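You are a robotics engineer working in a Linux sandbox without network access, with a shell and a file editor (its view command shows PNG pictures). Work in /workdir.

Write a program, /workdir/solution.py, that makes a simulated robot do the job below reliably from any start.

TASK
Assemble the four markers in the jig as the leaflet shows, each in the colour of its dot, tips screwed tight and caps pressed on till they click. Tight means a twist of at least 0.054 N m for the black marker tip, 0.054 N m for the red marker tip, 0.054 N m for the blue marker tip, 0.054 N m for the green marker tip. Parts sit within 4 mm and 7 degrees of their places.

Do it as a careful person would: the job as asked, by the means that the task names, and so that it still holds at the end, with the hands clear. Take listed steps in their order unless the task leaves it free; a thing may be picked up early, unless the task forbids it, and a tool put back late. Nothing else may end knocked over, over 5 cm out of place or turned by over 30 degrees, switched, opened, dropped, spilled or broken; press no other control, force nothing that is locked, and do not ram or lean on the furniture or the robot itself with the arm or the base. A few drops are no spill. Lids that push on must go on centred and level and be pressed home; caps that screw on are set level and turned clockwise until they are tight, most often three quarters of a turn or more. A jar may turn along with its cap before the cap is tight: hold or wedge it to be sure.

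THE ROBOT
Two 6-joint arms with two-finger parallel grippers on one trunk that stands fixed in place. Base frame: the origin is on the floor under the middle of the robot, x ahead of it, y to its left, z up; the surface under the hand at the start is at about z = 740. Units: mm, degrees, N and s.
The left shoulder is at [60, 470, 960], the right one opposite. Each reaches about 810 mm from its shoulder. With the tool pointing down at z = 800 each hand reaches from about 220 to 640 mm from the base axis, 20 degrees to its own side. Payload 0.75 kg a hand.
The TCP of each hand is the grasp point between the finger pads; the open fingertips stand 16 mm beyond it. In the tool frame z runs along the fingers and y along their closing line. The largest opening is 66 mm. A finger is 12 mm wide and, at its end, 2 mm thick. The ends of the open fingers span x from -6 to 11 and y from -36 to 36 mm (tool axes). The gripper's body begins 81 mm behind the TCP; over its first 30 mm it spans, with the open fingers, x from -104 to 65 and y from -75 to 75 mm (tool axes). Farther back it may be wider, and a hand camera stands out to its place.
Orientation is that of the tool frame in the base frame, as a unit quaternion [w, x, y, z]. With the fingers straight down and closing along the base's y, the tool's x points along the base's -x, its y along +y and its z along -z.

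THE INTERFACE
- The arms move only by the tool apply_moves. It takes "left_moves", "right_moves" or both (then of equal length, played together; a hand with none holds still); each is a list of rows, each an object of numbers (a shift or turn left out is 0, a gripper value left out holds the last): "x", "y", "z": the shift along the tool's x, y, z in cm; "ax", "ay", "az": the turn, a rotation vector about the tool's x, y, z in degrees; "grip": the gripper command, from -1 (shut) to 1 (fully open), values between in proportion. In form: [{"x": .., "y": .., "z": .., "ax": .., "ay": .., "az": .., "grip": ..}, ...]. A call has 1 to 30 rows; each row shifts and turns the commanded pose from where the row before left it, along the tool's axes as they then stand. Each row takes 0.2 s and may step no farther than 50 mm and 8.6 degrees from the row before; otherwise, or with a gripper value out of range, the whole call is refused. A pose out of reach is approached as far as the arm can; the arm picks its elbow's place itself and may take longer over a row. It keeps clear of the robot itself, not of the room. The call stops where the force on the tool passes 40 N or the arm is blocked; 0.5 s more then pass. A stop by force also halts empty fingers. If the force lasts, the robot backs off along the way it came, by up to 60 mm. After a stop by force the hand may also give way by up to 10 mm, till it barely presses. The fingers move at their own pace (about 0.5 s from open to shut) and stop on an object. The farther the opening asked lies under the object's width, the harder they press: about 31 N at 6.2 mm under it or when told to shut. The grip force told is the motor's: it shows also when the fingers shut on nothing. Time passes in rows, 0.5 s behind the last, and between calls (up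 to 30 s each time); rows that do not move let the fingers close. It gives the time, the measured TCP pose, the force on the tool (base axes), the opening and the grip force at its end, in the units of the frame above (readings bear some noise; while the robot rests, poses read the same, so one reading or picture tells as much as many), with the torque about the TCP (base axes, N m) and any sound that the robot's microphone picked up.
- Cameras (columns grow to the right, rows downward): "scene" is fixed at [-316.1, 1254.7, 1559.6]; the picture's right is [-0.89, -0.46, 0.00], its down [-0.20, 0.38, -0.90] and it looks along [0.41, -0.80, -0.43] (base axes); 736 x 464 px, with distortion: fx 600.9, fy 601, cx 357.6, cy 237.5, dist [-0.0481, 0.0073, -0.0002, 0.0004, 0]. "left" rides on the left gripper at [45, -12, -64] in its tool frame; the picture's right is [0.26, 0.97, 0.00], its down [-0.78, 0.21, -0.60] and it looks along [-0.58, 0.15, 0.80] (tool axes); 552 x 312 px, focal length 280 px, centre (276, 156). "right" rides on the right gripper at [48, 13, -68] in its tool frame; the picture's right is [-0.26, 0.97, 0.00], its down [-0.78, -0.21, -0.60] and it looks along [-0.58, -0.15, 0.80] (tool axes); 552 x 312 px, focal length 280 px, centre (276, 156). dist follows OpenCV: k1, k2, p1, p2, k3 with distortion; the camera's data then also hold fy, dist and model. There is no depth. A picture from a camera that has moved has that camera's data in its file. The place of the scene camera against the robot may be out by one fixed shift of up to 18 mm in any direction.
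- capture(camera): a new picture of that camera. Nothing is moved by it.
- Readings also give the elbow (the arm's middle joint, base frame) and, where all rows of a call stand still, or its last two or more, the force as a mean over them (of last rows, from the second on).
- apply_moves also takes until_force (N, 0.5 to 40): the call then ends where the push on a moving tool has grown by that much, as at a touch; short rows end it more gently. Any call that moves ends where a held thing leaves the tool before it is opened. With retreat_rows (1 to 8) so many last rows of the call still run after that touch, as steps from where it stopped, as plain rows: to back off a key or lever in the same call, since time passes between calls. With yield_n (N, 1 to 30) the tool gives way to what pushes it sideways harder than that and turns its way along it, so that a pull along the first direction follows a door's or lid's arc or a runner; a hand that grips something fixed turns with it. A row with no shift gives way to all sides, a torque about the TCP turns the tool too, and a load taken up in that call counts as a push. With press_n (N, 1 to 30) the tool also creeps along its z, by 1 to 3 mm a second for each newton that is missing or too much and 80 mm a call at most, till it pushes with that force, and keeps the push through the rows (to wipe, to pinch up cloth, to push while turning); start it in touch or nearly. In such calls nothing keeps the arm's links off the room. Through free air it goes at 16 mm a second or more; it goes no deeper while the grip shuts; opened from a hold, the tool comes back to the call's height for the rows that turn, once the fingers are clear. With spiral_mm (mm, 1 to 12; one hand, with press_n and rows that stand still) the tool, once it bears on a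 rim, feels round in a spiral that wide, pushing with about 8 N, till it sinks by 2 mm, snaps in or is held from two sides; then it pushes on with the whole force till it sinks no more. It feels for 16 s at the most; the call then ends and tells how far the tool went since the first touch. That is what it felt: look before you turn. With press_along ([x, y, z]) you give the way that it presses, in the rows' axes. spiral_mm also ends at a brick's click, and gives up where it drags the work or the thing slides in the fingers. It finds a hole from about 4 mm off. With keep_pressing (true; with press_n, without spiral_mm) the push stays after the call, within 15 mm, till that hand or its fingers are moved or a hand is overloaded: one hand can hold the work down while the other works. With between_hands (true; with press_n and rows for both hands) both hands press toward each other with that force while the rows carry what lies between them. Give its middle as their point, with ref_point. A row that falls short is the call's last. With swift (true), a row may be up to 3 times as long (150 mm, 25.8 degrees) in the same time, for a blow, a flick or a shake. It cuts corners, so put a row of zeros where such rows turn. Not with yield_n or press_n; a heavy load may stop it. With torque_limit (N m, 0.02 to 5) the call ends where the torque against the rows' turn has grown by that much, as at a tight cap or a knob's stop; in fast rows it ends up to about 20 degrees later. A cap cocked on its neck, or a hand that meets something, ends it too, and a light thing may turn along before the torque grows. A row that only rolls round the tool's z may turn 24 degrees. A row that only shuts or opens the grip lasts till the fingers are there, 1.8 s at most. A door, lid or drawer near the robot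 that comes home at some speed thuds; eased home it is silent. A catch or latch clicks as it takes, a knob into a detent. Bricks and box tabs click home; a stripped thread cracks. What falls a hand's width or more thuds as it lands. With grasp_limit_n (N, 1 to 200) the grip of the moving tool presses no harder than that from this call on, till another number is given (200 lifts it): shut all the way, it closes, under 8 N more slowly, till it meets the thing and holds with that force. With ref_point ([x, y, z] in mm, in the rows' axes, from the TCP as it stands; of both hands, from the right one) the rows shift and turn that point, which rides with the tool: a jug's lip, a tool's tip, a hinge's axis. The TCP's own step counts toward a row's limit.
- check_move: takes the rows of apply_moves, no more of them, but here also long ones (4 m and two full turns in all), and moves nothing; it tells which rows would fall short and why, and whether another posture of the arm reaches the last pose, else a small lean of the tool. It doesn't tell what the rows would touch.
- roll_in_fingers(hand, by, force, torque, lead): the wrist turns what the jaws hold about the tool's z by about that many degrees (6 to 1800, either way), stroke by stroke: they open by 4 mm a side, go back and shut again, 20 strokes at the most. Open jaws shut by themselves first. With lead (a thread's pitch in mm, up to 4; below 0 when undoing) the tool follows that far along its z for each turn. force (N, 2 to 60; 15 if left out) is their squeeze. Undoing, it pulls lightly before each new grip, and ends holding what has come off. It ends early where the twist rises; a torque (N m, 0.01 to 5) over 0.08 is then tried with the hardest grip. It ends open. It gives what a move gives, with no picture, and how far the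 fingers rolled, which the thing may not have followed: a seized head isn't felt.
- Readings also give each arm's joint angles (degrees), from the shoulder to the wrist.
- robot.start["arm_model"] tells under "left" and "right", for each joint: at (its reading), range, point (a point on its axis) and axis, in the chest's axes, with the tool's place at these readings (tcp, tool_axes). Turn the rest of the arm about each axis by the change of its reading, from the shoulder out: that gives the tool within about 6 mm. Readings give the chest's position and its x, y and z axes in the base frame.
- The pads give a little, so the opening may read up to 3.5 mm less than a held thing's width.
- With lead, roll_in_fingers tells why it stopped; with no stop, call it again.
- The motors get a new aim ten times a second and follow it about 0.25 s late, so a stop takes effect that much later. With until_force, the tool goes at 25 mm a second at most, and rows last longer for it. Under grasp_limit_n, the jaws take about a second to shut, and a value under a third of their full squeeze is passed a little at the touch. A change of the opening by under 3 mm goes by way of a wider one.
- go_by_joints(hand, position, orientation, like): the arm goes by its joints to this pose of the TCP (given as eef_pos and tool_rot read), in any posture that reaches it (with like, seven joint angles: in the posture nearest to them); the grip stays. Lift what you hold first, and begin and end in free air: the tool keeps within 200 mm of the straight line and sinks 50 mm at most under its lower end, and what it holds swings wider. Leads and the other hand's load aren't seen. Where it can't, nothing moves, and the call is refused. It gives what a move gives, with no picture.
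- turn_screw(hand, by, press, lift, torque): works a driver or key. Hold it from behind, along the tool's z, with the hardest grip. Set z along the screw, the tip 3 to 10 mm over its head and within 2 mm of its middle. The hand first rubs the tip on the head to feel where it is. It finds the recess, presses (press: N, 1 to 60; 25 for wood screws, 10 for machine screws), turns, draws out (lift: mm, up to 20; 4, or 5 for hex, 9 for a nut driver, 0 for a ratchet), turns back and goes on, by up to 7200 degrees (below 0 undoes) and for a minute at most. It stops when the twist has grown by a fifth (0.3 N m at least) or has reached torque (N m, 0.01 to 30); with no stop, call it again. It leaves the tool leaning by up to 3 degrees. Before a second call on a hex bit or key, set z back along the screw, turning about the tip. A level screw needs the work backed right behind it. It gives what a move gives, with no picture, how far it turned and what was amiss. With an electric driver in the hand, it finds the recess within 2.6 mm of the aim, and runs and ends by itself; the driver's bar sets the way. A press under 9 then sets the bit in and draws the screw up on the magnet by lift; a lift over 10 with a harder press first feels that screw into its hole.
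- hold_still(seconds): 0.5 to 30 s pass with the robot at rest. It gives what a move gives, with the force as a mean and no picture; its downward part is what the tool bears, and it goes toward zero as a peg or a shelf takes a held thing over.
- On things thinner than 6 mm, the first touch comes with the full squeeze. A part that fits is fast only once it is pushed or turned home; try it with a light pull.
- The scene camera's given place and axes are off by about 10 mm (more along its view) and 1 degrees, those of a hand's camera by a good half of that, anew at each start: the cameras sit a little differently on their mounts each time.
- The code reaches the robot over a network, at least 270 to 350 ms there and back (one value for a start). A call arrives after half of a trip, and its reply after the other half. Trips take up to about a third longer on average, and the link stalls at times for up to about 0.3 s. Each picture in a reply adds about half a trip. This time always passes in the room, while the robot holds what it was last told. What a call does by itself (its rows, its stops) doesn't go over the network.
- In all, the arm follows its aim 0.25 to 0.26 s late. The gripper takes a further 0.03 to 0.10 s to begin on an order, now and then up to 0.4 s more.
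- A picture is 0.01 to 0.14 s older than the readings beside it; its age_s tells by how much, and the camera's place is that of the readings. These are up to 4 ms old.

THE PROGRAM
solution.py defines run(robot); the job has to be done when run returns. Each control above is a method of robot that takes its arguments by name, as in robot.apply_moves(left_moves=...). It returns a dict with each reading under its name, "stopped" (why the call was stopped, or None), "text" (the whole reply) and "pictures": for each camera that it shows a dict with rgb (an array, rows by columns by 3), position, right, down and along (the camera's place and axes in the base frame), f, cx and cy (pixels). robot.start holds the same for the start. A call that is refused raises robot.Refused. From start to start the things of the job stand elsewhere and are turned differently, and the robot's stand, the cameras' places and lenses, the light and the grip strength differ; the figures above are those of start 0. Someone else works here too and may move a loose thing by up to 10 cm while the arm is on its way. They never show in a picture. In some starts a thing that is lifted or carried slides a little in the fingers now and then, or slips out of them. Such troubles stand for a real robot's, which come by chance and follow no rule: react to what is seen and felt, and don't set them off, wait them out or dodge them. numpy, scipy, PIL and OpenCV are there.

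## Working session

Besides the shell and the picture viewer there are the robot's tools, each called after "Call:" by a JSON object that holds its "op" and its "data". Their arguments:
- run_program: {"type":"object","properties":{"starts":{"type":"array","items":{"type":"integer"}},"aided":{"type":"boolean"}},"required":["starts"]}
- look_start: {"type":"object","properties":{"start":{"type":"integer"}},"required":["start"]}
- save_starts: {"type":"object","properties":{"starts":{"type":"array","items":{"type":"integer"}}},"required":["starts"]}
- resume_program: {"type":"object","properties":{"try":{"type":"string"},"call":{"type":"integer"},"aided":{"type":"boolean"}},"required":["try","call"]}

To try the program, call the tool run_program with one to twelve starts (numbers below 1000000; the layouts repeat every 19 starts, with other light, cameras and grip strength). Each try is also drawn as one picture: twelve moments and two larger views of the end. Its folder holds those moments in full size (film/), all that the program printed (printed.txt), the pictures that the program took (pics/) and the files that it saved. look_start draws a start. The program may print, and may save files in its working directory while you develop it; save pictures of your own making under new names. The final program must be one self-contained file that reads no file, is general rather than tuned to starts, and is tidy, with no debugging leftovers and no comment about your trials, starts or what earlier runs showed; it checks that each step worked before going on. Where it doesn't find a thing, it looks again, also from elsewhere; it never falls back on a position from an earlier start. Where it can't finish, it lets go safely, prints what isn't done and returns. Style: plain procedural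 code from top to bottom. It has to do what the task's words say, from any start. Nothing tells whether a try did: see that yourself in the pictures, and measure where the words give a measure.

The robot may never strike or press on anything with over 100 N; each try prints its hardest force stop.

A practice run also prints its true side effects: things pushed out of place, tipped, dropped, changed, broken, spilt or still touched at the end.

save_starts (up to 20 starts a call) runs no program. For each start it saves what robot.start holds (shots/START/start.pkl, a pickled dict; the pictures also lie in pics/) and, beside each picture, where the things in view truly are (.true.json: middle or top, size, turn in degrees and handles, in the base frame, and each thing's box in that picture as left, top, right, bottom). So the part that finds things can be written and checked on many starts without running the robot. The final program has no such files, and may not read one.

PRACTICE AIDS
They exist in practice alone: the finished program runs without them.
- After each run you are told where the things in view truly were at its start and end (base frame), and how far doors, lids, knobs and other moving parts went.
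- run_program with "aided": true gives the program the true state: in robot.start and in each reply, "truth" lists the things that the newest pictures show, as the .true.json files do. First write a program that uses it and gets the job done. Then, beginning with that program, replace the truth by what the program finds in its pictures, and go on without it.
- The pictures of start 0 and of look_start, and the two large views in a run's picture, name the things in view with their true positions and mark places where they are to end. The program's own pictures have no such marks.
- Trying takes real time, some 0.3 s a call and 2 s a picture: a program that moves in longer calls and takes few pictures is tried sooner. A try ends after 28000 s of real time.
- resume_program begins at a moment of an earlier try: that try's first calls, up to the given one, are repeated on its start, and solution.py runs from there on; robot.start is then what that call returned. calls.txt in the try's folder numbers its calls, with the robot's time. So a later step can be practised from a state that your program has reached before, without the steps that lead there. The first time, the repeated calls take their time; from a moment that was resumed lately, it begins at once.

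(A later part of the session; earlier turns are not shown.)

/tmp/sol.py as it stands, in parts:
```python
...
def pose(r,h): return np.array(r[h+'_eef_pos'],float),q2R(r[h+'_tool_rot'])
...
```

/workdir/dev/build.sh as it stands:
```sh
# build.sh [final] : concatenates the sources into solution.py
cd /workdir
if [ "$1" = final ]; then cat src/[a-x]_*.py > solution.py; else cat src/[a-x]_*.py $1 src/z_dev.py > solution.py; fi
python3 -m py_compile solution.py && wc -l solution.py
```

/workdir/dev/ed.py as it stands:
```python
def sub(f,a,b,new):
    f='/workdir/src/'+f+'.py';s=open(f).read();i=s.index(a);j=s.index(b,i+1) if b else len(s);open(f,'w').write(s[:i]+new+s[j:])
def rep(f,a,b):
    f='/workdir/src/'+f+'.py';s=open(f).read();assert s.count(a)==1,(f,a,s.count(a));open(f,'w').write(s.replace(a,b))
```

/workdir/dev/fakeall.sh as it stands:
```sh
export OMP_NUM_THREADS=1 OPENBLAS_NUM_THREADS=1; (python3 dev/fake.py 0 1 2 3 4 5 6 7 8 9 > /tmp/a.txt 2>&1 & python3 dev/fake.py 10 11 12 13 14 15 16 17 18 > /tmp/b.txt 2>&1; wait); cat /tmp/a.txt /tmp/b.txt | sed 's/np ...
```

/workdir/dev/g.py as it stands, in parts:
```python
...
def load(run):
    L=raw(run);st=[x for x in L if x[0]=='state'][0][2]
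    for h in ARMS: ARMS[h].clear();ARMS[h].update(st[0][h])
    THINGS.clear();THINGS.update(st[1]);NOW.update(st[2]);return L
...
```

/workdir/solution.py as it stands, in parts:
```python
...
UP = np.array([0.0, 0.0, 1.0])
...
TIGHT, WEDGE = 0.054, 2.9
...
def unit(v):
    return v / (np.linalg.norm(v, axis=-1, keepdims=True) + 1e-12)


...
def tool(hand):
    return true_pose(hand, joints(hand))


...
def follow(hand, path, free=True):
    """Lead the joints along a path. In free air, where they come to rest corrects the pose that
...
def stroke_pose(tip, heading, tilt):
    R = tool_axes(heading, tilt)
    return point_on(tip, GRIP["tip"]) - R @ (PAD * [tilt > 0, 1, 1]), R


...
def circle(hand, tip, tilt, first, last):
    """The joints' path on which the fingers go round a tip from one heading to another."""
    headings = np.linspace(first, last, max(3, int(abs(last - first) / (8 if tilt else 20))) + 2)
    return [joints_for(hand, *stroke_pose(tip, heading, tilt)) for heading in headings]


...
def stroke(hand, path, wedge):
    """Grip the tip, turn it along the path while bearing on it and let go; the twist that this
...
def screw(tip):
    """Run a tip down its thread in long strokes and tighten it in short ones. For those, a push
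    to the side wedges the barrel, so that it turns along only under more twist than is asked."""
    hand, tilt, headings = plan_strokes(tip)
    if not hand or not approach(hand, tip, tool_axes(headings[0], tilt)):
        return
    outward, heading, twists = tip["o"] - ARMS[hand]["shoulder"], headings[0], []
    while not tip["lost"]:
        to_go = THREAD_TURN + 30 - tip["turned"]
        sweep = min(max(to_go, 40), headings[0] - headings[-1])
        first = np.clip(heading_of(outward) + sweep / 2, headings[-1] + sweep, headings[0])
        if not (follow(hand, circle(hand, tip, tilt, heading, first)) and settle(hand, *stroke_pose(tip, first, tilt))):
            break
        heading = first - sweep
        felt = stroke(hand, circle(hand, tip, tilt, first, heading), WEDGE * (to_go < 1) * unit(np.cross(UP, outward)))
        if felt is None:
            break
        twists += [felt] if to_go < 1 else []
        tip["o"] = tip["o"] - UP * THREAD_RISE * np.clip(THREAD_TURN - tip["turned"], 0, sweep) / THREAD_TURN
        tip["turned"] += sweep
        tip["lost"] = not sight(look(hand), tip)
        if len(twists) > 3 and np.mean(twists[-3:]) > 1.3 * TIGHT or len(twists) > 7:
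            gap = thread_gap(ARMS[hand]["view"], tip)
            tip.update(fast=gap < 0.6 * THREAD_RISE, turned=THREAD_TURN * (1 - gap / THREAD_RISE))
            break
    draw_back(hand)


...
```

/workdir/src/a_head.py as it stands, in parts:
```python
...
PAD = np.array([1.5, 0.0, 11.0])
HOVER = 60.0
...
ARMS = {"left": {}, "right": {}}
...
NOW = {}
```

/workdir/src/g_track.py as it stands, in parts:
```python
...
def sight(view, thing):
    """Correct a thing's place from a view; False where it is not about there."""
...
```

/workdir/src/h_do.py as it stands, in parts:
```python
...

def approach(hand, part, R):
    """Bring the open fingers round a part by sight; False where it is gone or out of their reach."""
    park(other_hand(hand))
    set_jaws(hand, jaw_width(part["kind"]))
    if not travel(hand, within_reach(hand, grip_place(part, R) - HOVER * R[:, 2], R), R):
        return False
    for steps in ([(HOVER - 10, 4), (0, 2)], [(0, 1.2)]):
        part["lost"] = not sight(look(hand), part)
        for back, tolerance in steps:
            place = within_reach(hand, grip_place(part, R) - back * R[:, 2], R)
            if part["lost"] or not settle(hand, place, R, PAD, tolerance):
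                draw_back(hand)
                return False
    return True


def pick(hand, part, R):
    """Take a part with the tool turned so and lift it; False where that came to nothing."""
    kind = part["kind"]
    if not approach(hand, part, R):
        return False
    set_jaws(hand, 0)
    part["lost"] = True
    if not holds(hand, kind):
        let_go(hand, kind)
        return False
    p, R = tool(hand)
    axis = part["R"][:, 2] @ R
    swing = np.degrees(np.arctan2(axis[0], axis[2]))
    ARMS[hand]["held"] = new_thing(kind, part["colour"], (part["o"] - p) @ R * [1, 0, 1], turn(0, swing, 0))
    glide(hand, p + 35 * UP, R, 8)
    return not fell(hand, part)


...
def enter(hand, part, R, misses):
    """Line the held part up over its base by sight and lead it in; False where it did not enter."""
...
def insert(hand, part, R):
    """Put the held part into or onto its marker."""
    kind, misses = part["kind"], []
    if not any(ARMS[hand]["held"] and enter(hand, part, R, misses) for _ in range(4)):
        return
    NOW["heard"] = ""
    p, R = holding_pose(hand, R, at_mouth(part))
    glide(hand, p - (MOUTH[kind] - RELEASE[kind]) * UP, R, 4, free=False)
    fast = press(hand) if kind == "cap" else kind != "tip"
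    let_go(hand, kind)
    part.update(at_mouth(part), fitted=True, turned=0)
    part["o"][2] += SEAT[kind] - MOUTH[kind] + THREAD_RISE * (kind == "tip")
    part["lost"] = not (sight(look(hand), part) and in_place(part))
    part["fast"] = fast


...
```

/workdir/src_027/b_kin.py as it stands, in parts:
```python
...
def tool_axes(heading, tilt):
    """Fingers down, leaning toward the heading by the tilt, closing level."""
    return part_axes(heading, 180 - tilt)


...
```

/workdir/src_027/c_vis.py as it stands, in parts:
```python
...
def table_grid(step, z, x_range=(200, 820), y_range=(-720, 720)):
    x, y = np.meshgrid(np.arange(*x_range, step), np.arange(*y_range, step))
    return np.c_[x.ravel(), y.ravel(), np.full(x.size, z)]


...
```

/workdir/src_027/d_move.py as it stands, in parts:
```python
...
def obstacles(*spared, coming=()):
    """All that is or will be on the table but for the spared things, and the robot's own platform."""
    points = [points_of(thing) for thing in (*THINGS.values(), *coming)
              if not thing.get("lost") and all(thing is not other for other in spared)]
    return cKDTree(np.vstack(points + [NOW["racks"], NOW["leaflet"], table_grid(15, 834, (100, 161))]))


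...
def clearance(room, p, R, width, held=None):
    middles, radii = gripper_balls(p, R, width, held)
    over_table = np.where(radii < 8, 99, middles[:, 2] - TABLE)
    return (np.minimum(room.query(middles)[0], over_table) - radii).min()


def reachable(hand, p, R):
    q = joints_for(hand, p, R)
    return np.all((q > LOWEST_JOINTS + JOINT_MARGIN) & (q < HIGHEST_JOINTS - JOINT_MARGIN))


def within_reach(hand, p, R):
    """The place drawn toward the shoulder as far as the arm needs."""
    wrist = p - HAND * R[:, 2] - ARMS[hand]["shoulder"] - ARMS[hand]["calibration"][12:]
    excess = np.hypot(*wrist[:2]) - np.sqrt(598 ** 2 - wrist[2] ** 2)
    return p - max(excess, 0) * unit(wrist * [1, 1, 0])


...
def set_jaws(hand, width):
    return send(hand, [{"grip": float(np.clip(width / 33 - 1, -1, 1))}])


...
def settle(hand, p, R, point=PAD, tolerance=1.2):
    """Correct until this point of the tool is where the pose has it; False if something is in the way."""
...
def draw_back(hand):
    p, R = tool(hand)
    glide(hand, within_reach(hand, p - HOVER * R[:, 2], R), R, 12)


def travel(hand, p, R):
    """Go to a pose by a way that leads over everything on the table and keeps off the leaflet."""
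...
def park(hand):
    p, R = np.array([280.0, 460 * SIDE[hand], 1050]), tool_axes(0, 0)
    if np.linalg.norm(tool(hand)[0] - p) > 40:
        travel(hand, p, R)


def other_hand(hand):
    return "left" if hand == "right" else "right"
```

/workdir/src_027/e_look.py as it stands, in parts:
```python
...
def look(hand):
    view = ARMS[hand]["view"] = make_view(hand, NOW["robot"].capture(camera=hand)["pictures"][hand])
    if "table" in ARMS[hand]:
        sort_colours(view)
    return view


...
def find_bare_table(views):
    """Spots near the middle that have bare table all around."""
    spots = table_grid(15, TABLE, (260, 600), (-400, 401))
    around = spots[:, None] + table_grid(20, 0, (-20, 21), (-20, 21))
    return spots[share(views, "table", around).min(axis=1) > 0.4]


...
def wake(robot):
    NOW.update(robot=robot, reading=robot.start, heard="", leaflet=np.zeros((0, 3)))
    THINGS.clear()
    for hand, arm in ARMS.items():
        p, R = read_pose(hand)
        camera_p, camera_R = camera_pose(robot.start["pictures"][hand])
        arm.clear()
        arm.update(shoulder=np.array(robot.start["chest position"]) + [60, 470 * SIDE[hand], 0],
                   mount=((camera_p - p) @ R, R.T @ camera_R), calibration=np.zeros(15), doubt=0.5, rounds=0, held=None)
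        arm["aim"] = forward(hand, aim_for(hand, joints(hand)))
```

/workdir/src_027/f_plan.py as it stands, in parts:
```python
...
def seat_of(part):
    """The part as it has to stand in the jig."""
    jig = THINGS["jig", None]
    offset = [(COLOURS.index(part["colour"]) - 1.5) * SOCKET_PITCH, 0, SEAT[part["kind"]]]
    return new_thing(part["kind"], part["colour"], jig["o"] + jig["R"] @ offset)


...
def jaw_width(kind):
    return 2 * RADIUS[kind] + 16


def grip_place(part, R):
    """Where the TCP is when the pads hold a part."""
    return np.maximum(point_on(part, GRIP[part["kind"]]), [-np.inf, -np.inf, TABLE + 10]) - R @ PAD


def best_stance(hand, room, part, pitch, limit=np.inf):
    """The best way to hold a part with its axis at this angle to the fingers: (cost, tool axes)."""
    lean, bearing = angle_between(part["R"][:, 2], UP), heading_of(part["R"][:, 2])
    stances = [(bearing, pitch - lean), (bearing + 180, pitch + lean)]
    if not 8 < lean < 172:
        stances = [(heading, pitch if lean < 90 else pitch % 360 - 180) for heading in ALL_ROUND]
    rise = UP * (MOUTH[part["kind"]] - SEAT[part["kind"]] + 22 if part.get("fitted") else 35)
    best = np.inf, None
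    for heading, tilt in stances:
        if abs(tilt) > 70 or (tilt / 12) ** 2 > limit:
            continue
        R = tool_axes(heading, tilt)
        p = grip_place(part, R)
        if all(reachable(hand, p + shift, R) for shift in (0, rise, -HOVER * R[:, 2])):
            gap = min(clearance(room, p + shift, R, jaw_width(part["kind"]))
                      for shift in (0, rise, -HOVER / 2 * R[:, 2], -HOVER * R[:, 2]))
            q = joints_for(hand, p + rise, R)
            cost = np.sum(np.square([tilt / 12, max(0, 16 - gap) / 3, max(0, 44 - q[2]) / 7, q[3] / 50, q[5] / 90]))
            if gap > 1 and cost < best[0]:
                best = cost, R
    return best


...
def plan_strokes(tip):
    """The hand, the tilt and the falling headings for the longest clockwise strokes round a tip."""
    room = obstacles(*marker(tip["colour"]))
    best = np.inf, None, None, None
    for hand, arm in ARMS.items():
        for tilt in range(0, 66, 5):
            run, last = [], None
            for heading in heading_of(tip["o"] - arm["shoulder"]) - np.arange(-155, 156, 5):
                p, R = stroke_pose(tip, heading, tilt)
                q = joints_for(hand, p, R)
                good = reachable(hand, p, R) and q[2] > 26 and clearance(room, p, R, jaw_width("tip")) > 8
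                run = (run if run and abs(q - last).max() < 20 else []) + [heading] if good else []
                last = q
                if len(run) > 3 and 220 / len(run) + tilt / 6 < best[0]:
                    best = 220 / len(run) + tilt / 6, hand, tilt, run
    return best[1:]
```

```bash
cd /workdir && sh dev/build.sh && cat > dev/p1.py <<'E'
import json,re,sys,pickle,numpy as np
sys.path.insert(0,'/workdir'); import solution as S
from scipy.spatial import cKDTree
D=json.load(open('runs/030_start107/probe.json'))
print(D[26][4][:600])
room=cKDTree(S.table_grid(15,834,(100,161)))
T={}
for y,z,t,h,txt in D:
    m=re.findall(r"row (\d+): ([^;]*);",txt)
    b=[int(n) for n,w in m if 'body' in w]; o=[int(n) for n,w in m if 'body' not in w]
    x=345-6*(b[0]-2) if b else None
    R=S.tool_axes(h,t)
    mine=next((xx for xx in range(345,150,-2) if S.clearance(room,np.array([xx,y,z],float),R,37)<1),0)
    T.setdefault((y,z,t),[]).append(f"{x if b else ('  o' if o else '  -')}/{mine:3d}")
print(' '*17,'     '.join(f'{h:3d}' for h in range(-120,181,30)))
for k,v in T.items(): print(f'{str(k):17s}',*v)
E
python3 dev/p1.py
```

```text
1604 solution.py
right hand would fall short: row 17, 18, 19, 20, 21, 22, 23, 24, 25, 26, 27, 28, 29 (row 17: the arm would meet the robot's body; short by 8.0 mm and 0.0 degrees; no clear posture reaches the last pose from here)
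                  -120     -90     -60     -30       0      30      60      90     120     150     180
(-40, 762, -20)     o/257 249/239 231/219 213/187 183/153 213/187 231/219 249/239 261/255 309/303 321/321
(-40, 762, 0)       o/231 249/239 243/231 225/225 231/225 225/225 243/231 249/239 249/231 225/209 201/179
(-40, 762, 15)      o/221 249/239 255/241 237/249 255/251 255/247 255/241 249/239 231/223 213/193 183/159
(-40, 762, 30)      o/211   o/239 267/249 261/241 273/235 267/241 267/249 249/239 225/211 201/175   -/  0
(-40, 812, -20)     o/207 231/205 219/197 207/181 189/165 207/181 219/197 231/205 237/207 225/199 201/185
(-40, 812, 0)       o/201 225/205 225/201 213/189 189/175 213/191 225/201 225/205 225/201 213/189 189/175
(-40, 812, 15)      o/197 225/205 231/205 219/197 195/181 219/197 231/205 225/205 219/197 207/183 183/167
(-40, 812, 30)      o/195   o/205 243/211 237/203 213/199 237/211 243/207 231/205 219/193 201/179 183/161
(-220, 762, -20)  261/257 249/239 231/219 213/187 183/153 213/187 231/219 249/239 261/255 309/303 321/321
(-220, 762, 0)    243/231 249/239 243/231 225/225 231/225 225/225 243/231 249/239 249/231 225/209 201/179
(-220, 762, 15)   231/221 249/239 255/241 243/249 255/251 255/247 255/241 249/239 237/223 213/193 183/159
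(-220, 762, 30)     o/211 249/239 267/249 261/241 273/235 267/241 267/249 249/239 225/211 201/175   -/  0
(-420, 762, -20)  261/255 249/239 231/217 213/187 189/155 213/187 231/217 249/239 261/255 309/303   o/321
(-420, 762, 0)    243/231 249/239 243/231 225/227 231/227 231/227 243/231 249/239 249/231 237/209 273/179
(-420, 762, 15)   237/223 249/239 255/241 243/247 255/251 255/247 255/241 249/239 237/223 219/193 237/161
(-420, 762, 30)   225/211 249/237 267/249 261/241   o/235   o/241 267/249 249/237 225/211 201/175 195/  0
```

```bash
cd /workdir && cat > dev/p2.py <<'E'
import json,re,sys,pickle,numpy as np
sys.path.insert(0,'/workdir'); import solution as S
from scipy.spatial import cKDTree
D=json.load(open('runs/030_start107/probe.json'))
for X,Zs in ((160,(834,)),(172,(846,)),(172,(846,826)),(175,(840,820)),(175,(850,830,810)),(178,(846,826,806))):
    room=cKDTree(np.vstack([S.table_grid(15,z,(X-60,X+1)) for z in Zs]));d=[]
    for y,z,t,h,txt in D:
        if y!=-40: continue
        b=[int(n) for n,w in re.findall(r"row (\d+): ([^;]*);",txt) if 'body' in w]
        if not b: continue
        R=S.tool_axes(h,t)
        d.append(next((xx for xx in range(345,150,-2) if S.clearance(room,np.array([xx,y,z],float),R,37)<1),0)-(345-6*(b[0]-2)+3))
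    print(X,Zs,np.percentile(d,[0,10,50,90,100]))
E
python3 dev/p2.py; cat dev/fake.py
```

```text
160 (834,) [-41.  -29.  -23.  -10.2   9. ]
172 (846,) [-41.  -17.8 -11.   11.4  73. ]
172 (846, 826) [-19. -15.  -7.  15.  73.]
175 (840, 820) [-17. -13.  -5.   5.  21.]
175 (850, 830, 810) [-15. -11.  -1.  17.  83.]
178 (846, 826, 806) [-13.  -9.   1.  21.  79.]
# a kinematic stand-in for the robot, with the true layout in place of vision: finds crashes, reach and clearance faults
import sys,glob,pickle,types,time,traceback
for f in sorted(glob.glob('/workdir/src/[a-x]_*.py')): exec(compile(open(f).read(),f,'exec'))
np.set_printoptions(suppress=True,linewidth=220,precision=1)
TRUTH=pickle.load(open('/workdir/dev/truth.pkl','rb'))
try: LEAF=pickle.load(open('/workdir/dev/leaf.pkl','rb'))
except Exception: LEAF={}
F={}
def apply_moves(**kw):
    (k,rows),=kw.items();h=k[:-6];r=dict(F['r']);p,R=F[h];assert 0<len(rows)<=30
    for row in rows:
        d=np.array([row.get(a,0) for a in 'xyz'])*10;s=np.array([row.get(a,0) for a in ('ax','ay','az')],float)
        assert np.linalg.norm(d)<=50 and (np.linalg.norm(s)<=8.6 or (not d.any() and not s[:2].any() and abs(s[2])<=24)),row
        q0=inverse(h,p,R);p=p+R@d;R=R@turn(*s);q=inverse(h,p,R);F['t']+=.2
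        if abs(q-q0).max()>30 or q[2]<8 or q[4]<6: F['warn'].append(f'joints {F["now"]} {q0} {q}')
        if 'grip' in row: r[h+'_grip_width']=max(33*(row['grip']+1),2*RADIUS[F['now'][0]]-1.2)
        if 'racks' in NOW:
            if F.get('key')!=(key:=str([(t.get('lost'),t.get('fitted')) for t in THINGS.values()])+str(F['now'])): F['key']=key;F['room']=obstacles(THINGS[F['now']],*marker(F['now'][1]))
            c=clearance(F['room'],*forward(h,q),r[h+'_grip_width'])
            if c<F['c'][0]: F['c']=(round(c,1),F['now'])
    F[h]=(p,R);F['t']+=.9;F['n']+=1;q=q1=inverse(h,p,R)
    p,R=forward(h,q1);x=Rotation.from_matrix(R).as_quat();r[h+'_eef_pos']=p.round(1);r[h+'_tool_rot']=x[[3,0,1,2]].round(3);r[h+'_moment']=[0,0,.11];r['heard']='snap';F['r']=r
    return r
def look(hand):
    F['pics']+=1
    v=ARMS[hand]['view']=dict(hand=hand,q=joints(hand),opening=opening(hand),f=280,centre=np.array([276,156.]),rgb=np.zeros((312,552,3)));return v
sight=lambda *a,**k:True
sight_held=lambda *a,**k:True
thread_gap=lambda *a:0
def survey():
    for h in ARMS:
        survey_views(h)
    T=TRUTH[F['s']];rk=[np.zeros((0,3))]
    for n,t in T.items():
        w=n.split()
        if w[-1]=='jig': THINGS['jig',None]=new_thing('jig',None,[*t['centre'][:2],TABLE],turn(0,0,t['yaw']))
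        elif w[-1] in PARTS: THINGS[w[-1],w[0]]=dict(new_thing(w[-1],w[0],[*t['centre'][:2],resting_height(w[-1])]),lost=False,fitted=False,fast=False,turned=0)
    for k in PARTS:
        for i,c in enumerate(COLOURS): THINGS.setdefault((k,c),dict(new_thing(k,c,[300+60*i,650*(1 if k in PARTS[:2] else -1),TABLE]),lost=False,fitted=False,fast=False,turned=0))
    lf,rk,bare=LEAF.get(F['s'],(np.array([[900.,0,740]]),np.zeros((0,3)),table_grid(15,TABLE,(290,600),(-130,131))))
    NOW.update(leaflet=lf,racks=rk,bare=bare);return True
_pc=plan_move;_ps=plan_strokes;STIFFNESS=STIFFNESS*1000;SAG=SAG*0;FRICTION=FRICTION*0;RUB=RUB*0
def plan_move(part,*a):
    F['now']=(part['kind'],part['colour']);r=_pc(part,*a);F['o'].append(f"{'' if r[3].get('fitted') else '*'}{r[0][0]}{angle_between(-r[2][:,2],UP):.0f}" if r[0] else 'X');return r
_fe=fetch_early
def fetch_early(part):
    F['now']=(part['kind'],part['colour']);n=F['n'];_fe(part)
    if F['n']>n: F['o'].append('EARLY-'+'-'.join(F['now']))
def plan_strokes(t):
    r=_ps(t);F['o'].append(f"[{r[0][0]}{r[1]}:{r[2][0]-r[2][-1]:.0f}]" if r[0] else '[X]');return r
if __name__=='__main__':
  for s in map(int,sys.argv[1:]):
    st=pickle.load(open(f'/workdir/shots/{s}/start.pkl','rb'));F.update(r=st,s=s,t=0,n=0,pics=0,o=[],warn=[],now=('barrel','black'),c=(99,),key=None);NOW.clear();NOW['reading']=st
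    for h in ARMS: F[h]=read_pose(h)
    t=time.time()
    try: run(types.SimpleNamespace(start=st,apply_moves=apply_moves,Refused=KeyboardInterrupt))
    except Exception: traceback.print_exc()
    print(s,f"cpu {time.time()-t:.0f} t {F['t']:.0f} calls {F['n']} pics {F['pics']}",F['c'],*F['o'],len(F['warn']),F['warn'][:1],flush=True)
```

```bash
cd /workdir && sh dev/fakeall.sh > /tmp/before.txt; python3 - <<'E'
exec(open('dev/ed.py').read())
rep('d_move', '''    return cKDTree(np.vstack(points + [NOW["racks"], NOW["leaflet"], table_grid(15, 834, (100, 161))]))
''', '''    platform = [table_grid(15, z, (118, 179)) for z in (822, 842)]
    return cKDTree(np.vstack(points + platform + [NOW["racks"], NOW["leaflet"]]))
''')
rep('d_move', '''def within_reach(hand, p, R):''', '''def failures_near(hand, p, R):
    """How often the hand has failed to get into about this pose."""
    return sum(max(0, 1 - np.linalg.norm(p - place) / 80 - np.linalg.norm(R - axes) / 0.7)
               for place, axes in ARMS[hand]["failures"])


def within_reach(hand, p, R):''')
rep('f_plan', '''            if gap > 1 and cost < best[0]:''', '''            cost += 15 * failures_near(hand, p, R)
            if gap > 1 and cost < best[0]:''')
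rep('f_plan', '''                good = reachable(hand, p, R) and q[2] > 26 and clearance(room, p, R, jaw_width("tip")) > 8
''', '''                good = (reachable(hand, p, R) and q[2] > 26 and failures_near(hand, p, R) < 1
                        and clearance(room, p, R, jaw_width("tip")) > 8)
''')
rep('e_look', "(260, 600), (-400, 401)", "(275, 600), (-400, 401)")
rep('e_look', '''calibration=np.zeros(15), doubt=0.5, rounds=0, held=None)''', '''calibration=np.zeros(15),
                   doubt=0.5, rounds=0, held=None, failures=[])''')
sub('h_do', 'def approach(', 'def pick(', '''def reach_for(hand, part, R):
    if not travel(hand, within_reach(hand, grip_place(part, R) - HOVER * R[:, 2], R), R):
        return False
    for steps in ([(HOVER - 10, 4), (0, 2)], [(0, 1.2)]):
        part["lost"] = not sight(look(hand), part)
        for back, tolerance in steps:
            place = within_reach(hand, grip_place(part, R) - back * R[:, 2], R)
            if part["lost"] or not settle(hand, place, R, PAD, tolerance):
                draw_back(hand)
                return False
    return True


def approach(hand, part, R):
    """Bring the open fingers round a part by sight; False where it is gone or out of their reach."""
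    park(other_hand(hand))
    set_jaws(hand, jaw_width(part["kind"]))
    arrived = reach_for(hand, part, R)
    if not arrived and not part["lost"]:
        ARMS[hand]["failures"].append((grip_place(part, R), R))
    return arrived


''')
rep('h_do', '''enter(hand, part, R, misses) for _ in range(4)):
        return
''', '''enter(hand, part, R, misses) for _ in range(4)):
        ARMS[hand]["failures"].append((grip_place(seat_of(part), R), R))
        return
''')
E
sh dev/build.sh; sh dev/fakeall.sh > /tmp/after.txt; cut -c1-250 /tmp/before.txt; echo; cut -c1-250 /tmp/after.txt
```

```text
1622 solution.py
0 cpu 8 t 1094 calls 454 pics 145 ((15.2), ('core', 'black')) l10 r20 *l0 r5 r0 l15 l25 *l0 r0 *l0 r0 r20 [l15:150] r5 [r0:310] r0 [r0:310] r0 [r0:310] r25 r10 r0 r0 0 []
1 cpu 9 t 1115 calls 456 pics 145 ((14.4), ('tip', 'red')) l10 l25 l5 l0 l15 l30 l0 l0 r20 [l15:150] r5 [r0:310] l10 [l0:310] *r0 l0 [l0:310] r20 r10 *r0 l5 *r0 l0 0 []
2 cpu 10 t 1111 calls 456 pics 145 ((17.4), ('core', 'green')) l10 l10 l25 l10 l15 l5 l0 l0 *r10 l10 [l10:140] *r0 l0 [l0:310] r30 [l0:310] r20 [l0:310] *r0 l15 l15 l25 r35 0 []
3 cpu 9 t 1132 calls 466 pics 148 ((13.7), ('tip', 'red')) EARLY-cap-black l20 l5 *l0 r5 l0 l25 l10 *l0 r5 l0 r10 [r10:150] r25 [l0:310] r0 [r0:310] *r5 l0 [l0:310] r15 r25 r0 l0 0 []
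4 cpu 16 t 1209 calls 506 pics 157 ((11.1), ('cap', 'black')) EARLY-cap-black l35 l20 l5 l10 l40 l20 l5 l0 r25 [r40:100] *r10 l20 [l25:110] l10 [l0:310] l0 [l0:310] r30 r40 *r0 l5 *r0 l0 0 []
5 cpu 11 t 1250 calls 513 pics 158 ((11.0), ('tip', 'green')) l25 l15 *l0 r5 l5 l30 l20 *l0 r10 l5 r20 [r25:110] *r0 l15 [l20:130] r15 [r0:310] *r20 l5 [l0:310] r25 l25 r10 *r0 l5 0 []
6 cpu 8 t 1121 calls 466 pics 149 ((16.5), ('core', 'black')) EARLY-cap-blue l15 l5 l30 r20 l20 l5 *l5 r5 *l5 r0 r15 [r20:130] *r5 l5 [l0:310] r5 [r0:310] r0 [r0:310] r15 r30 r5 r0 0 []
7 cpu 9 t 1074 calls 445 pics 143 ((11.7), ('tip', 'red')) l15 l0 l25 l35 l15 l10 l30 l5 r10 [r10:130] r25 [l0:310] r10 [r0:310] *r25 l0 [l0:310] r15 r30 r5 *r0 l0 0 []
8 cpu 9 t 1106 calls 457 pics 146 ((9.9), ('tip', 'black')) l15 l10 l30 *l0 r0 l20 l5 *l0 r5 *l0 r0 r15 [r20:130] l15 [l0:310] r5 [r0:310] r35 [r0:310] r15 l30 r5 r0 0 []
9 cpu 11 t 1260 calls 516 pics 158 ((11.7), ('cap', 'blue')) l20 *l0 r15 l20 l0 l20 *l0 r15 l10 l0 r25 [l25:110] r15 [r15:120] *r5 l5 [l0:310] *r0 l0 [l0:310] l35 r15 l15 *r10 l0 0 []
10 cpu 26 t 1375 calls 597 pics 174 ((13.2), ('cap', 'green')) r45 *l0 r30 l30 l20 *l0 r50 *l0 r30 l30 l25 r45 [r50:40] r30 [r45:100] r15 [r15:120] r0 [r0:310] r50 r30 r15 r5 0 []
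11 cpu 15 t 1356 calls 555 pics 166 ((12.2), ('tip', 'black')) l30 l20 r30 *l15 r5 l35 l25 *l0 r20 *l0 r10 r30 [l40:90] *r0 l20 [l30:110] r20 [r25:120] r5 [r0:310] l35 *r20 l25 r20 r10 0 []
12 cpu 10 t 1122 calls 467 pics 149 ((14.8), ('core', 'red')) l15 l5 l30 *l0 r0 l20 l5 *l0 r5 *l0 r0 r25 [r20:130] *r15 l5 [l0:310] r25 [r0:310] r10 [r0:310] r15 r30 r5 r0 0 []
13 cpu 9 t 1097 calls 452 pics 145 ((13.4), ('barrel', 'blue')) l30 l25 r30 *l0 r0 l15 l30 *l0 r0 *l0 r0 r20 [l15:150] r15 [r0:310] r0 [r0:310] r0 [r0:310] r20 r10 r0 r0 0 []
14 cpu 9 t 1142 calls 470 pics 149 ((13.6), ('cap', 'red')) l15 l5 r20 *l0 r0 l20 l5 *l0 r5 *l5 r0 r15 [r20:130] *r0 l5 [l0:310] r15 [r0:310] r0 [r0:310] r15 l30 r5 r0 0 []
15 cpu 9 t 1135 calls 469 pics 149 ((11.2), ('tip', 'red')) EARLY-cap-blue l15 l5 l30 r0 l20 l5 *l0 r5 *l0 r0 r20 [r20:130] *r0 l5 [l0:310] r5 [r0:310] r0 [r0:310] r20 l25 r5 r15 0 []
16 cpu 7 t 999 calls 422 pics 138 ((14.8), ('core', 'red')) l25 l20 l20 l20 l30 l25 l20 l20 r20 [r35:110] r5 [r0:310] r0 [r0:310] r0 [r0:310] r25 r10 r0 r0 0 []
17 cpu 8 t 979 calls 408 pics 135 ((10.9), ('tip', 'green')) l15 l0 l25 l10 l15 l5 l30 l0 r5 [r0:310] r15 [l0:310] r20 [r0:310] *r0 l0 [l0:310] r10 r20 r0 l30 0 []
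18 cpu 10 t 1134 calls 468 pics 149 ((13.5), ('barrel', 'red')) l15 l15 l30 r30 l20 l5 *l5 r5 *l5 r0 r15 [r20:130] *r0 l5 [l0:310] r5 [r0:310] r15 [r0:310] r15 *r0 l5 r15 r0 0 []

0 cpu 8 t 1094 calls 454 pics 145 ((15.2), ('core', 'black')) l10 r20 *l0 r5 r0 l15 l25 *l0 r0 *l0 r0 r20 [l15:150] r5 [r0:310] r0 [r0:310] r0 [r0:310] r25 r10 r0 r0 0 []
1 cpu 8 t 1115 calls 456 pics 145 ((14.4), ('tip', 'red')) l10 l25 l5 l0 l15 l30 l0 l0 r20 [l15:150] r5 [r0:310] l10 [l0:310] *r0 l0 [l0:310] r20 r10 *r0 l5 *r0 l0 0 []
2 cpu 9 t 1111 calls 456 pics 145 ((17.4), ('core', 'green')) l10 l10 l25 l10 l15 l5 l0 l0 *r10 l10 [l10:140] *r0 l0 [l0:310] r30 [l0:310] r20 [l0:310] *r0 l15 l15 l25 r35 0 []
3 cpu 9 t 1132 calls 466 pics 148 ((13.7), ('tip', 'red')) EARLY-cap-black l20 l5 *l0 r5 l0 l25 l10 *l0 r5 l0 r10 [r10:150] r25 [l0:310] r0 [r0:310] *r5 l0 [l0:310] r15 r25 r0 l0 0 []
4 cpu 15 t 1209 calls 506 pics 157 ((11.1), ('cap', 'black')) EARLY-cap-black l35 l20 l5 l10 l40 l20 l5 l0 r25 [r40:100] *r10 l20 [l25:110] l10 [l0:310] l0 [l0:310] r30 r40 *r0 l5 *r0 l0 0 []
5 cpu 10 t 1250 calls 513 pics 158 ((11.0), ('tip', 'green')) l25 l15 *l0 r5 l5 l30 l20 *l0 r10 l5 r20 [r25:110] *r0 l15 [l20:130] r15 [r0:310] *r20 l5 [l0:310] r25 l25 r10 *r0 l5 0 []
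6 cpu 8 t 1121 calls 466 pics 149 ((16.5), ('core', 'black')) EARLY-cap-blue l15 l5 l30 r20 l20 l5 *l5 r5 *l5 r0 r15 [r20:130] *r5 l5 [l0:310] r5 [r0:310] r0 [r0:310] r15 r30 r5 r0 0 []
7 cpu 9 t 1074 calls 445 pics 143 ((11.7), ('tip', 'red')) l15 l0 l25 l35 l15 l10 l30 l5 r10 [r10:130] r25 [l0:310] r10 [r0:310] *r25 l0 [l0:310] r15 r30 r5 *r0 l0 0 []
8 cpu 9 t 1106 calls 457 pics 146 ((9.9), ('tip', 'black')) l15 l10 l30 *l0 r0 l20 l5 *l0 r5 *l0 r0 r15 [r20:130] l15 [l0:310] r5 [r0:310] r35 [r0:310] r15 l30 r5 r0 0 []
9 cpu 10 t 1260 calls 516 pics 158 ((11.7), ('cap', 'blue')) l20 *l0 r15 l20 l0 l20 *l0 r15 l10 l0 r25 [l25:110] r15 [r15:120] *r5 l5 [l0:310] *r0 l0 [l0:310] l35 r15 l15 *r10 l0 0 []
10 cpu 25 t 1375 calls 597 pics 174 ((13.2), ('cap', 'green')) r45 *l0 r30 l30 l20 *l0 r50 *l0 r30 l30 l25 r45 [r50:40] r30 [r45:100] r15 [r15:120] r0 [r0:310] r50 r30 r15 r5 0 []
11 cpu 14 t 1356 calls 555 pics 166 ((12.2), ('tip', 'black')) l30 l20 r30 *l15 r5 l35 l25 *l0 r20 *l0 r10 r30 [l40:90] *r0 l20 [l30:110] r20 [r25:120] r5 [r0:310] l35 *r20 l25 r20 r10 0 []
12 cpu 9 t 1122 calls 467 pics 149 ((14.8), ('core', 'red')) l15 l5 l30 *l0 r0 l20 l5 *l0 r5 *l0 r0 r25 [r20:130] *r15 l5 [l0:310] r25 [r0:310] r10 [r0:310] r15 r30 r5 r0 0 []
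13 cpu 8 t 1097 calls 452 pics 145 ((13.4), ('barrel', 'blue')) l30 l25 r30 *l0 r0 l15 l30 *l0 r0 *l0 r0 r20 [l15:150] r15 [r0:310] r0 [r0:310] r0 [r0:310] r20 r10 r0 r0 0 []
14 cpu 9 t 1142 calls 470 pics 149 ((13.6), ('cap', 'red')) l15 l5 r20 *l0 r0 l20 l5 *l0 r5 *l5 r0 r15 [r20:130] *r0 l5 [l0:310] r15 [r0:310] r0 [r0:310] r15 l30 r5 r0 0 []
15 cpu 9 t 1135 calls 469 pics 149 ((11.2), ('tip', 'red')) EARLY-cap-blue l15 l5 l30 r0 l20 l5 *l0 r5 *l0 r0 r20 [r20:130] *r0 l5 [l0:310] r5 [r0:310] r0 [r0:310] r20 l25 r5 r15 0 []
16 cpu 7 t 999 calls 422 pics 138 ((14.8), ('core', 'red')) l25 l20 l20 l20 l30 l25 l20 l20 r20 [r35:110] r5 [r0:310] r0 [r0:310] r0 [r0:310] r25 r10 r0 r0 0 []
17 cpu 7 t 979 calls 408 pics 135 ((10.9), ('tip', 'green')) l15 l0 l25 l10 l15 l5 l30 l0 r5 [r0:310] r15 [l0:310] r20 [r0:310] *r0 l0 [l0:310] r10 r20 r0 l30 0 []
18 cpu 9 t 1134 calls 468 pics 149 ((13.5), ('barrel', 'red')) l15 l15 l30 r30 l20 l5 *l5 r5 *l5 r0 r15 [r20:130] *r0 l5 [l0:310] r5 [r0:310] r15 [r0:310] r15 *r0 l5 r15 r0 0 []
```

```bash
cd /workdir && python3 - <<'E'
exec(open('dev/ed.py').read())
rep('f_plan', "cost += 15 * failures_near", "cost += 8 * failures_near")
sub('h_do', '        if not (follow(hand, circle(hand, tip, tilt, heading, first))', '        twists += [felt]', '''        ready = follow(hand, circle(hand, tip, tilt, heading, first)) and settle(hand, *stroke_pose(tip, first, tilt))
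        heading, wedge = first - sweep, WEDGE * (to_go < 1) * unit(np.cross(UP, outward))
        felt = stroke(hand, circle(hand, tip, tilt, first, heading), wedge) if ready else None
        if felt is None:
            ARMS[hand]["failures"].append(tool(hand))
            break
''')
E
sh dev/build.sh && cp solution.py /tmp/new_dev.py && sed -i 's/platform = \[table_grid(15, z, (118, 179)) for z in (822, 842)\]/platform = [table_grid(15, 834, (100, 161))]/; s/(275, 600), (-400, 401)/(260, 600), (-400, 401)/' solution.py && diff solution.py /tmp/new_dev.py; awk 'length>120' src/[a-x]_*.py
```

```text
1622 solution.py
625c625
<     platform = [table_grid(15, 834, (100, 161))]
---
>     platform = [table_grid(15, z, (118, 179)) for z in (822, 842)]
836c836
<     spots = table_grid(15, TABLE, (260, 600), (-400, 401))
---
>     spots = table_grid(15, TABLE, (275, 600), (-400, 401))
```

Call:
{"op": "run_program", "data": {"starts": [107], "aided": true}}

```text
start 107: the program ran to its end; ended at 1499 s after 746 calls; force stops 0; side effects: none; picture: runs/031_start107/film.png
truly, at the start (base frame, mm): marker jig middle [450.0, -40.0, 761.0], turned -90.0 degrees; black band barrel middle [538.0, 420.0, 779.0], turned -152.0 degrees; black ink core middle [497.0, 265.0, 789.0], turned -91.0 degrees; red band barrel middle [341.0, 127.0, 779.0], turned -88.0 degrees; red ink core middle [496.0, 161.0, 789.0], turned -91.0 degrees; blue band barrel middle [620.0, 112.0, 779.0], turned 58.0 degrees; blue ink core middle [497.0, 317.0, 789.0], turned -91.0 degrees; green band barrel middle [274.0, 243.0, 779.0], turned -170.0 degrees; green ink core middle [496.0, 213.0, 789.0], turned -91.0 degrees; black marker tip middle [680.0, -399.0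, 766.0], turned -38.0 degrees; black marker cap middle [578.0, -178.0, 760.0], turned 128.0 degrees; red marker tip middle [557.0, -25.0, 766.0], turned 86.0 degrees; red marker cap middle [352.0, -299.0, 760.0], turned 148.0 degrees; blue marker tip middle [694.0, -277.0, 766.0], turned 119.0 degrees; blue marker cap middle [286.0, -383.0, 760.0], turned -1.0 degrees; green marker tip middle [347.0, 63.0, 766.0], turned 121.0 degrees
truly, at the end (base frame, mm): marker jig middle [450.0, -40.0, 761.0], turned -90.0 degrees; black band barrel middle [450.0, 72.0, 795.0], turned 22.0 degrees; red band barrel middle [450.0, -3.0, 795.0], turned 121.0 degrees; blue band barrel middle [450.0, -77.0, 795.0], turned -100.0 degrees; green band barrel middle [450.0, -153.0, 795.0], turned -59.0 degrees; black marker tip middle [450.0, 72.0, 860.0], turned 104.0 degrees; black marker cap middle [450.0, 72.0, 875.0], turned -141.0 degrees; red marker tip middle [450.0, -3.0, 860.0], turned -172.0 degrees; red marker cap middle [450.0, -3.0, 875.0], turned 178.0 degrees; blue marker tip middle [450.0, -77.0, 860.0], turned 171.0 degrees; blue marker cap middle [450.0, -77.0, 875.0], turned 29.0 degrees; green marker tip middle [450.0, -153.0, 860.0], turned 67.0 degrees; green marker cap middle [450.0, -153.0, 875.0], turned 120.0 degrees; tip rack middle [450.0, -345.0, 749.0], turned -90.0 degrees; barrel rack middle [465.0, 239.0, 749.0], turned -90.0 degrees
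```

```bash
cd /workdir; python3 dev/s.py 031 12; grep "plan_move red-tip" runs/031_start107/out.txt; sh dev/build.sh
```

```text
031_start107 calls/t 745 1493.5 cpu 38 adv 26 snaps 4 rel 900 900 900 900 misses 5 settle 0.9 minq 0.77 sight green-barrel@159 
       82 184.1 enter left red-barrel <h-45 t15> ([-0.5 -0.3 4.9] [0.7 0.8 4.5] [1.5 -1.0 6.6]) -> False
       286 589.5 !! None {'right hand out of reach, approached as far as the arm can': "row 4 (row 4: the arm would meet the robot's body; short by 6.0 mm and 0.0 degrees)"}
       286 591.2 settle False 1 [-1.4 -2.1 6.0]
       287 593.8 pick right red-tip <h60 t15> -> False
 281  581.4  plan_move red-tip -> (right <h60 t15> <h45 t15> red-tip)
 287  593.8  plan_move red-tip -> (left <h-75 t15> <h-45 t15> red-tip)
1622 solution.py
```

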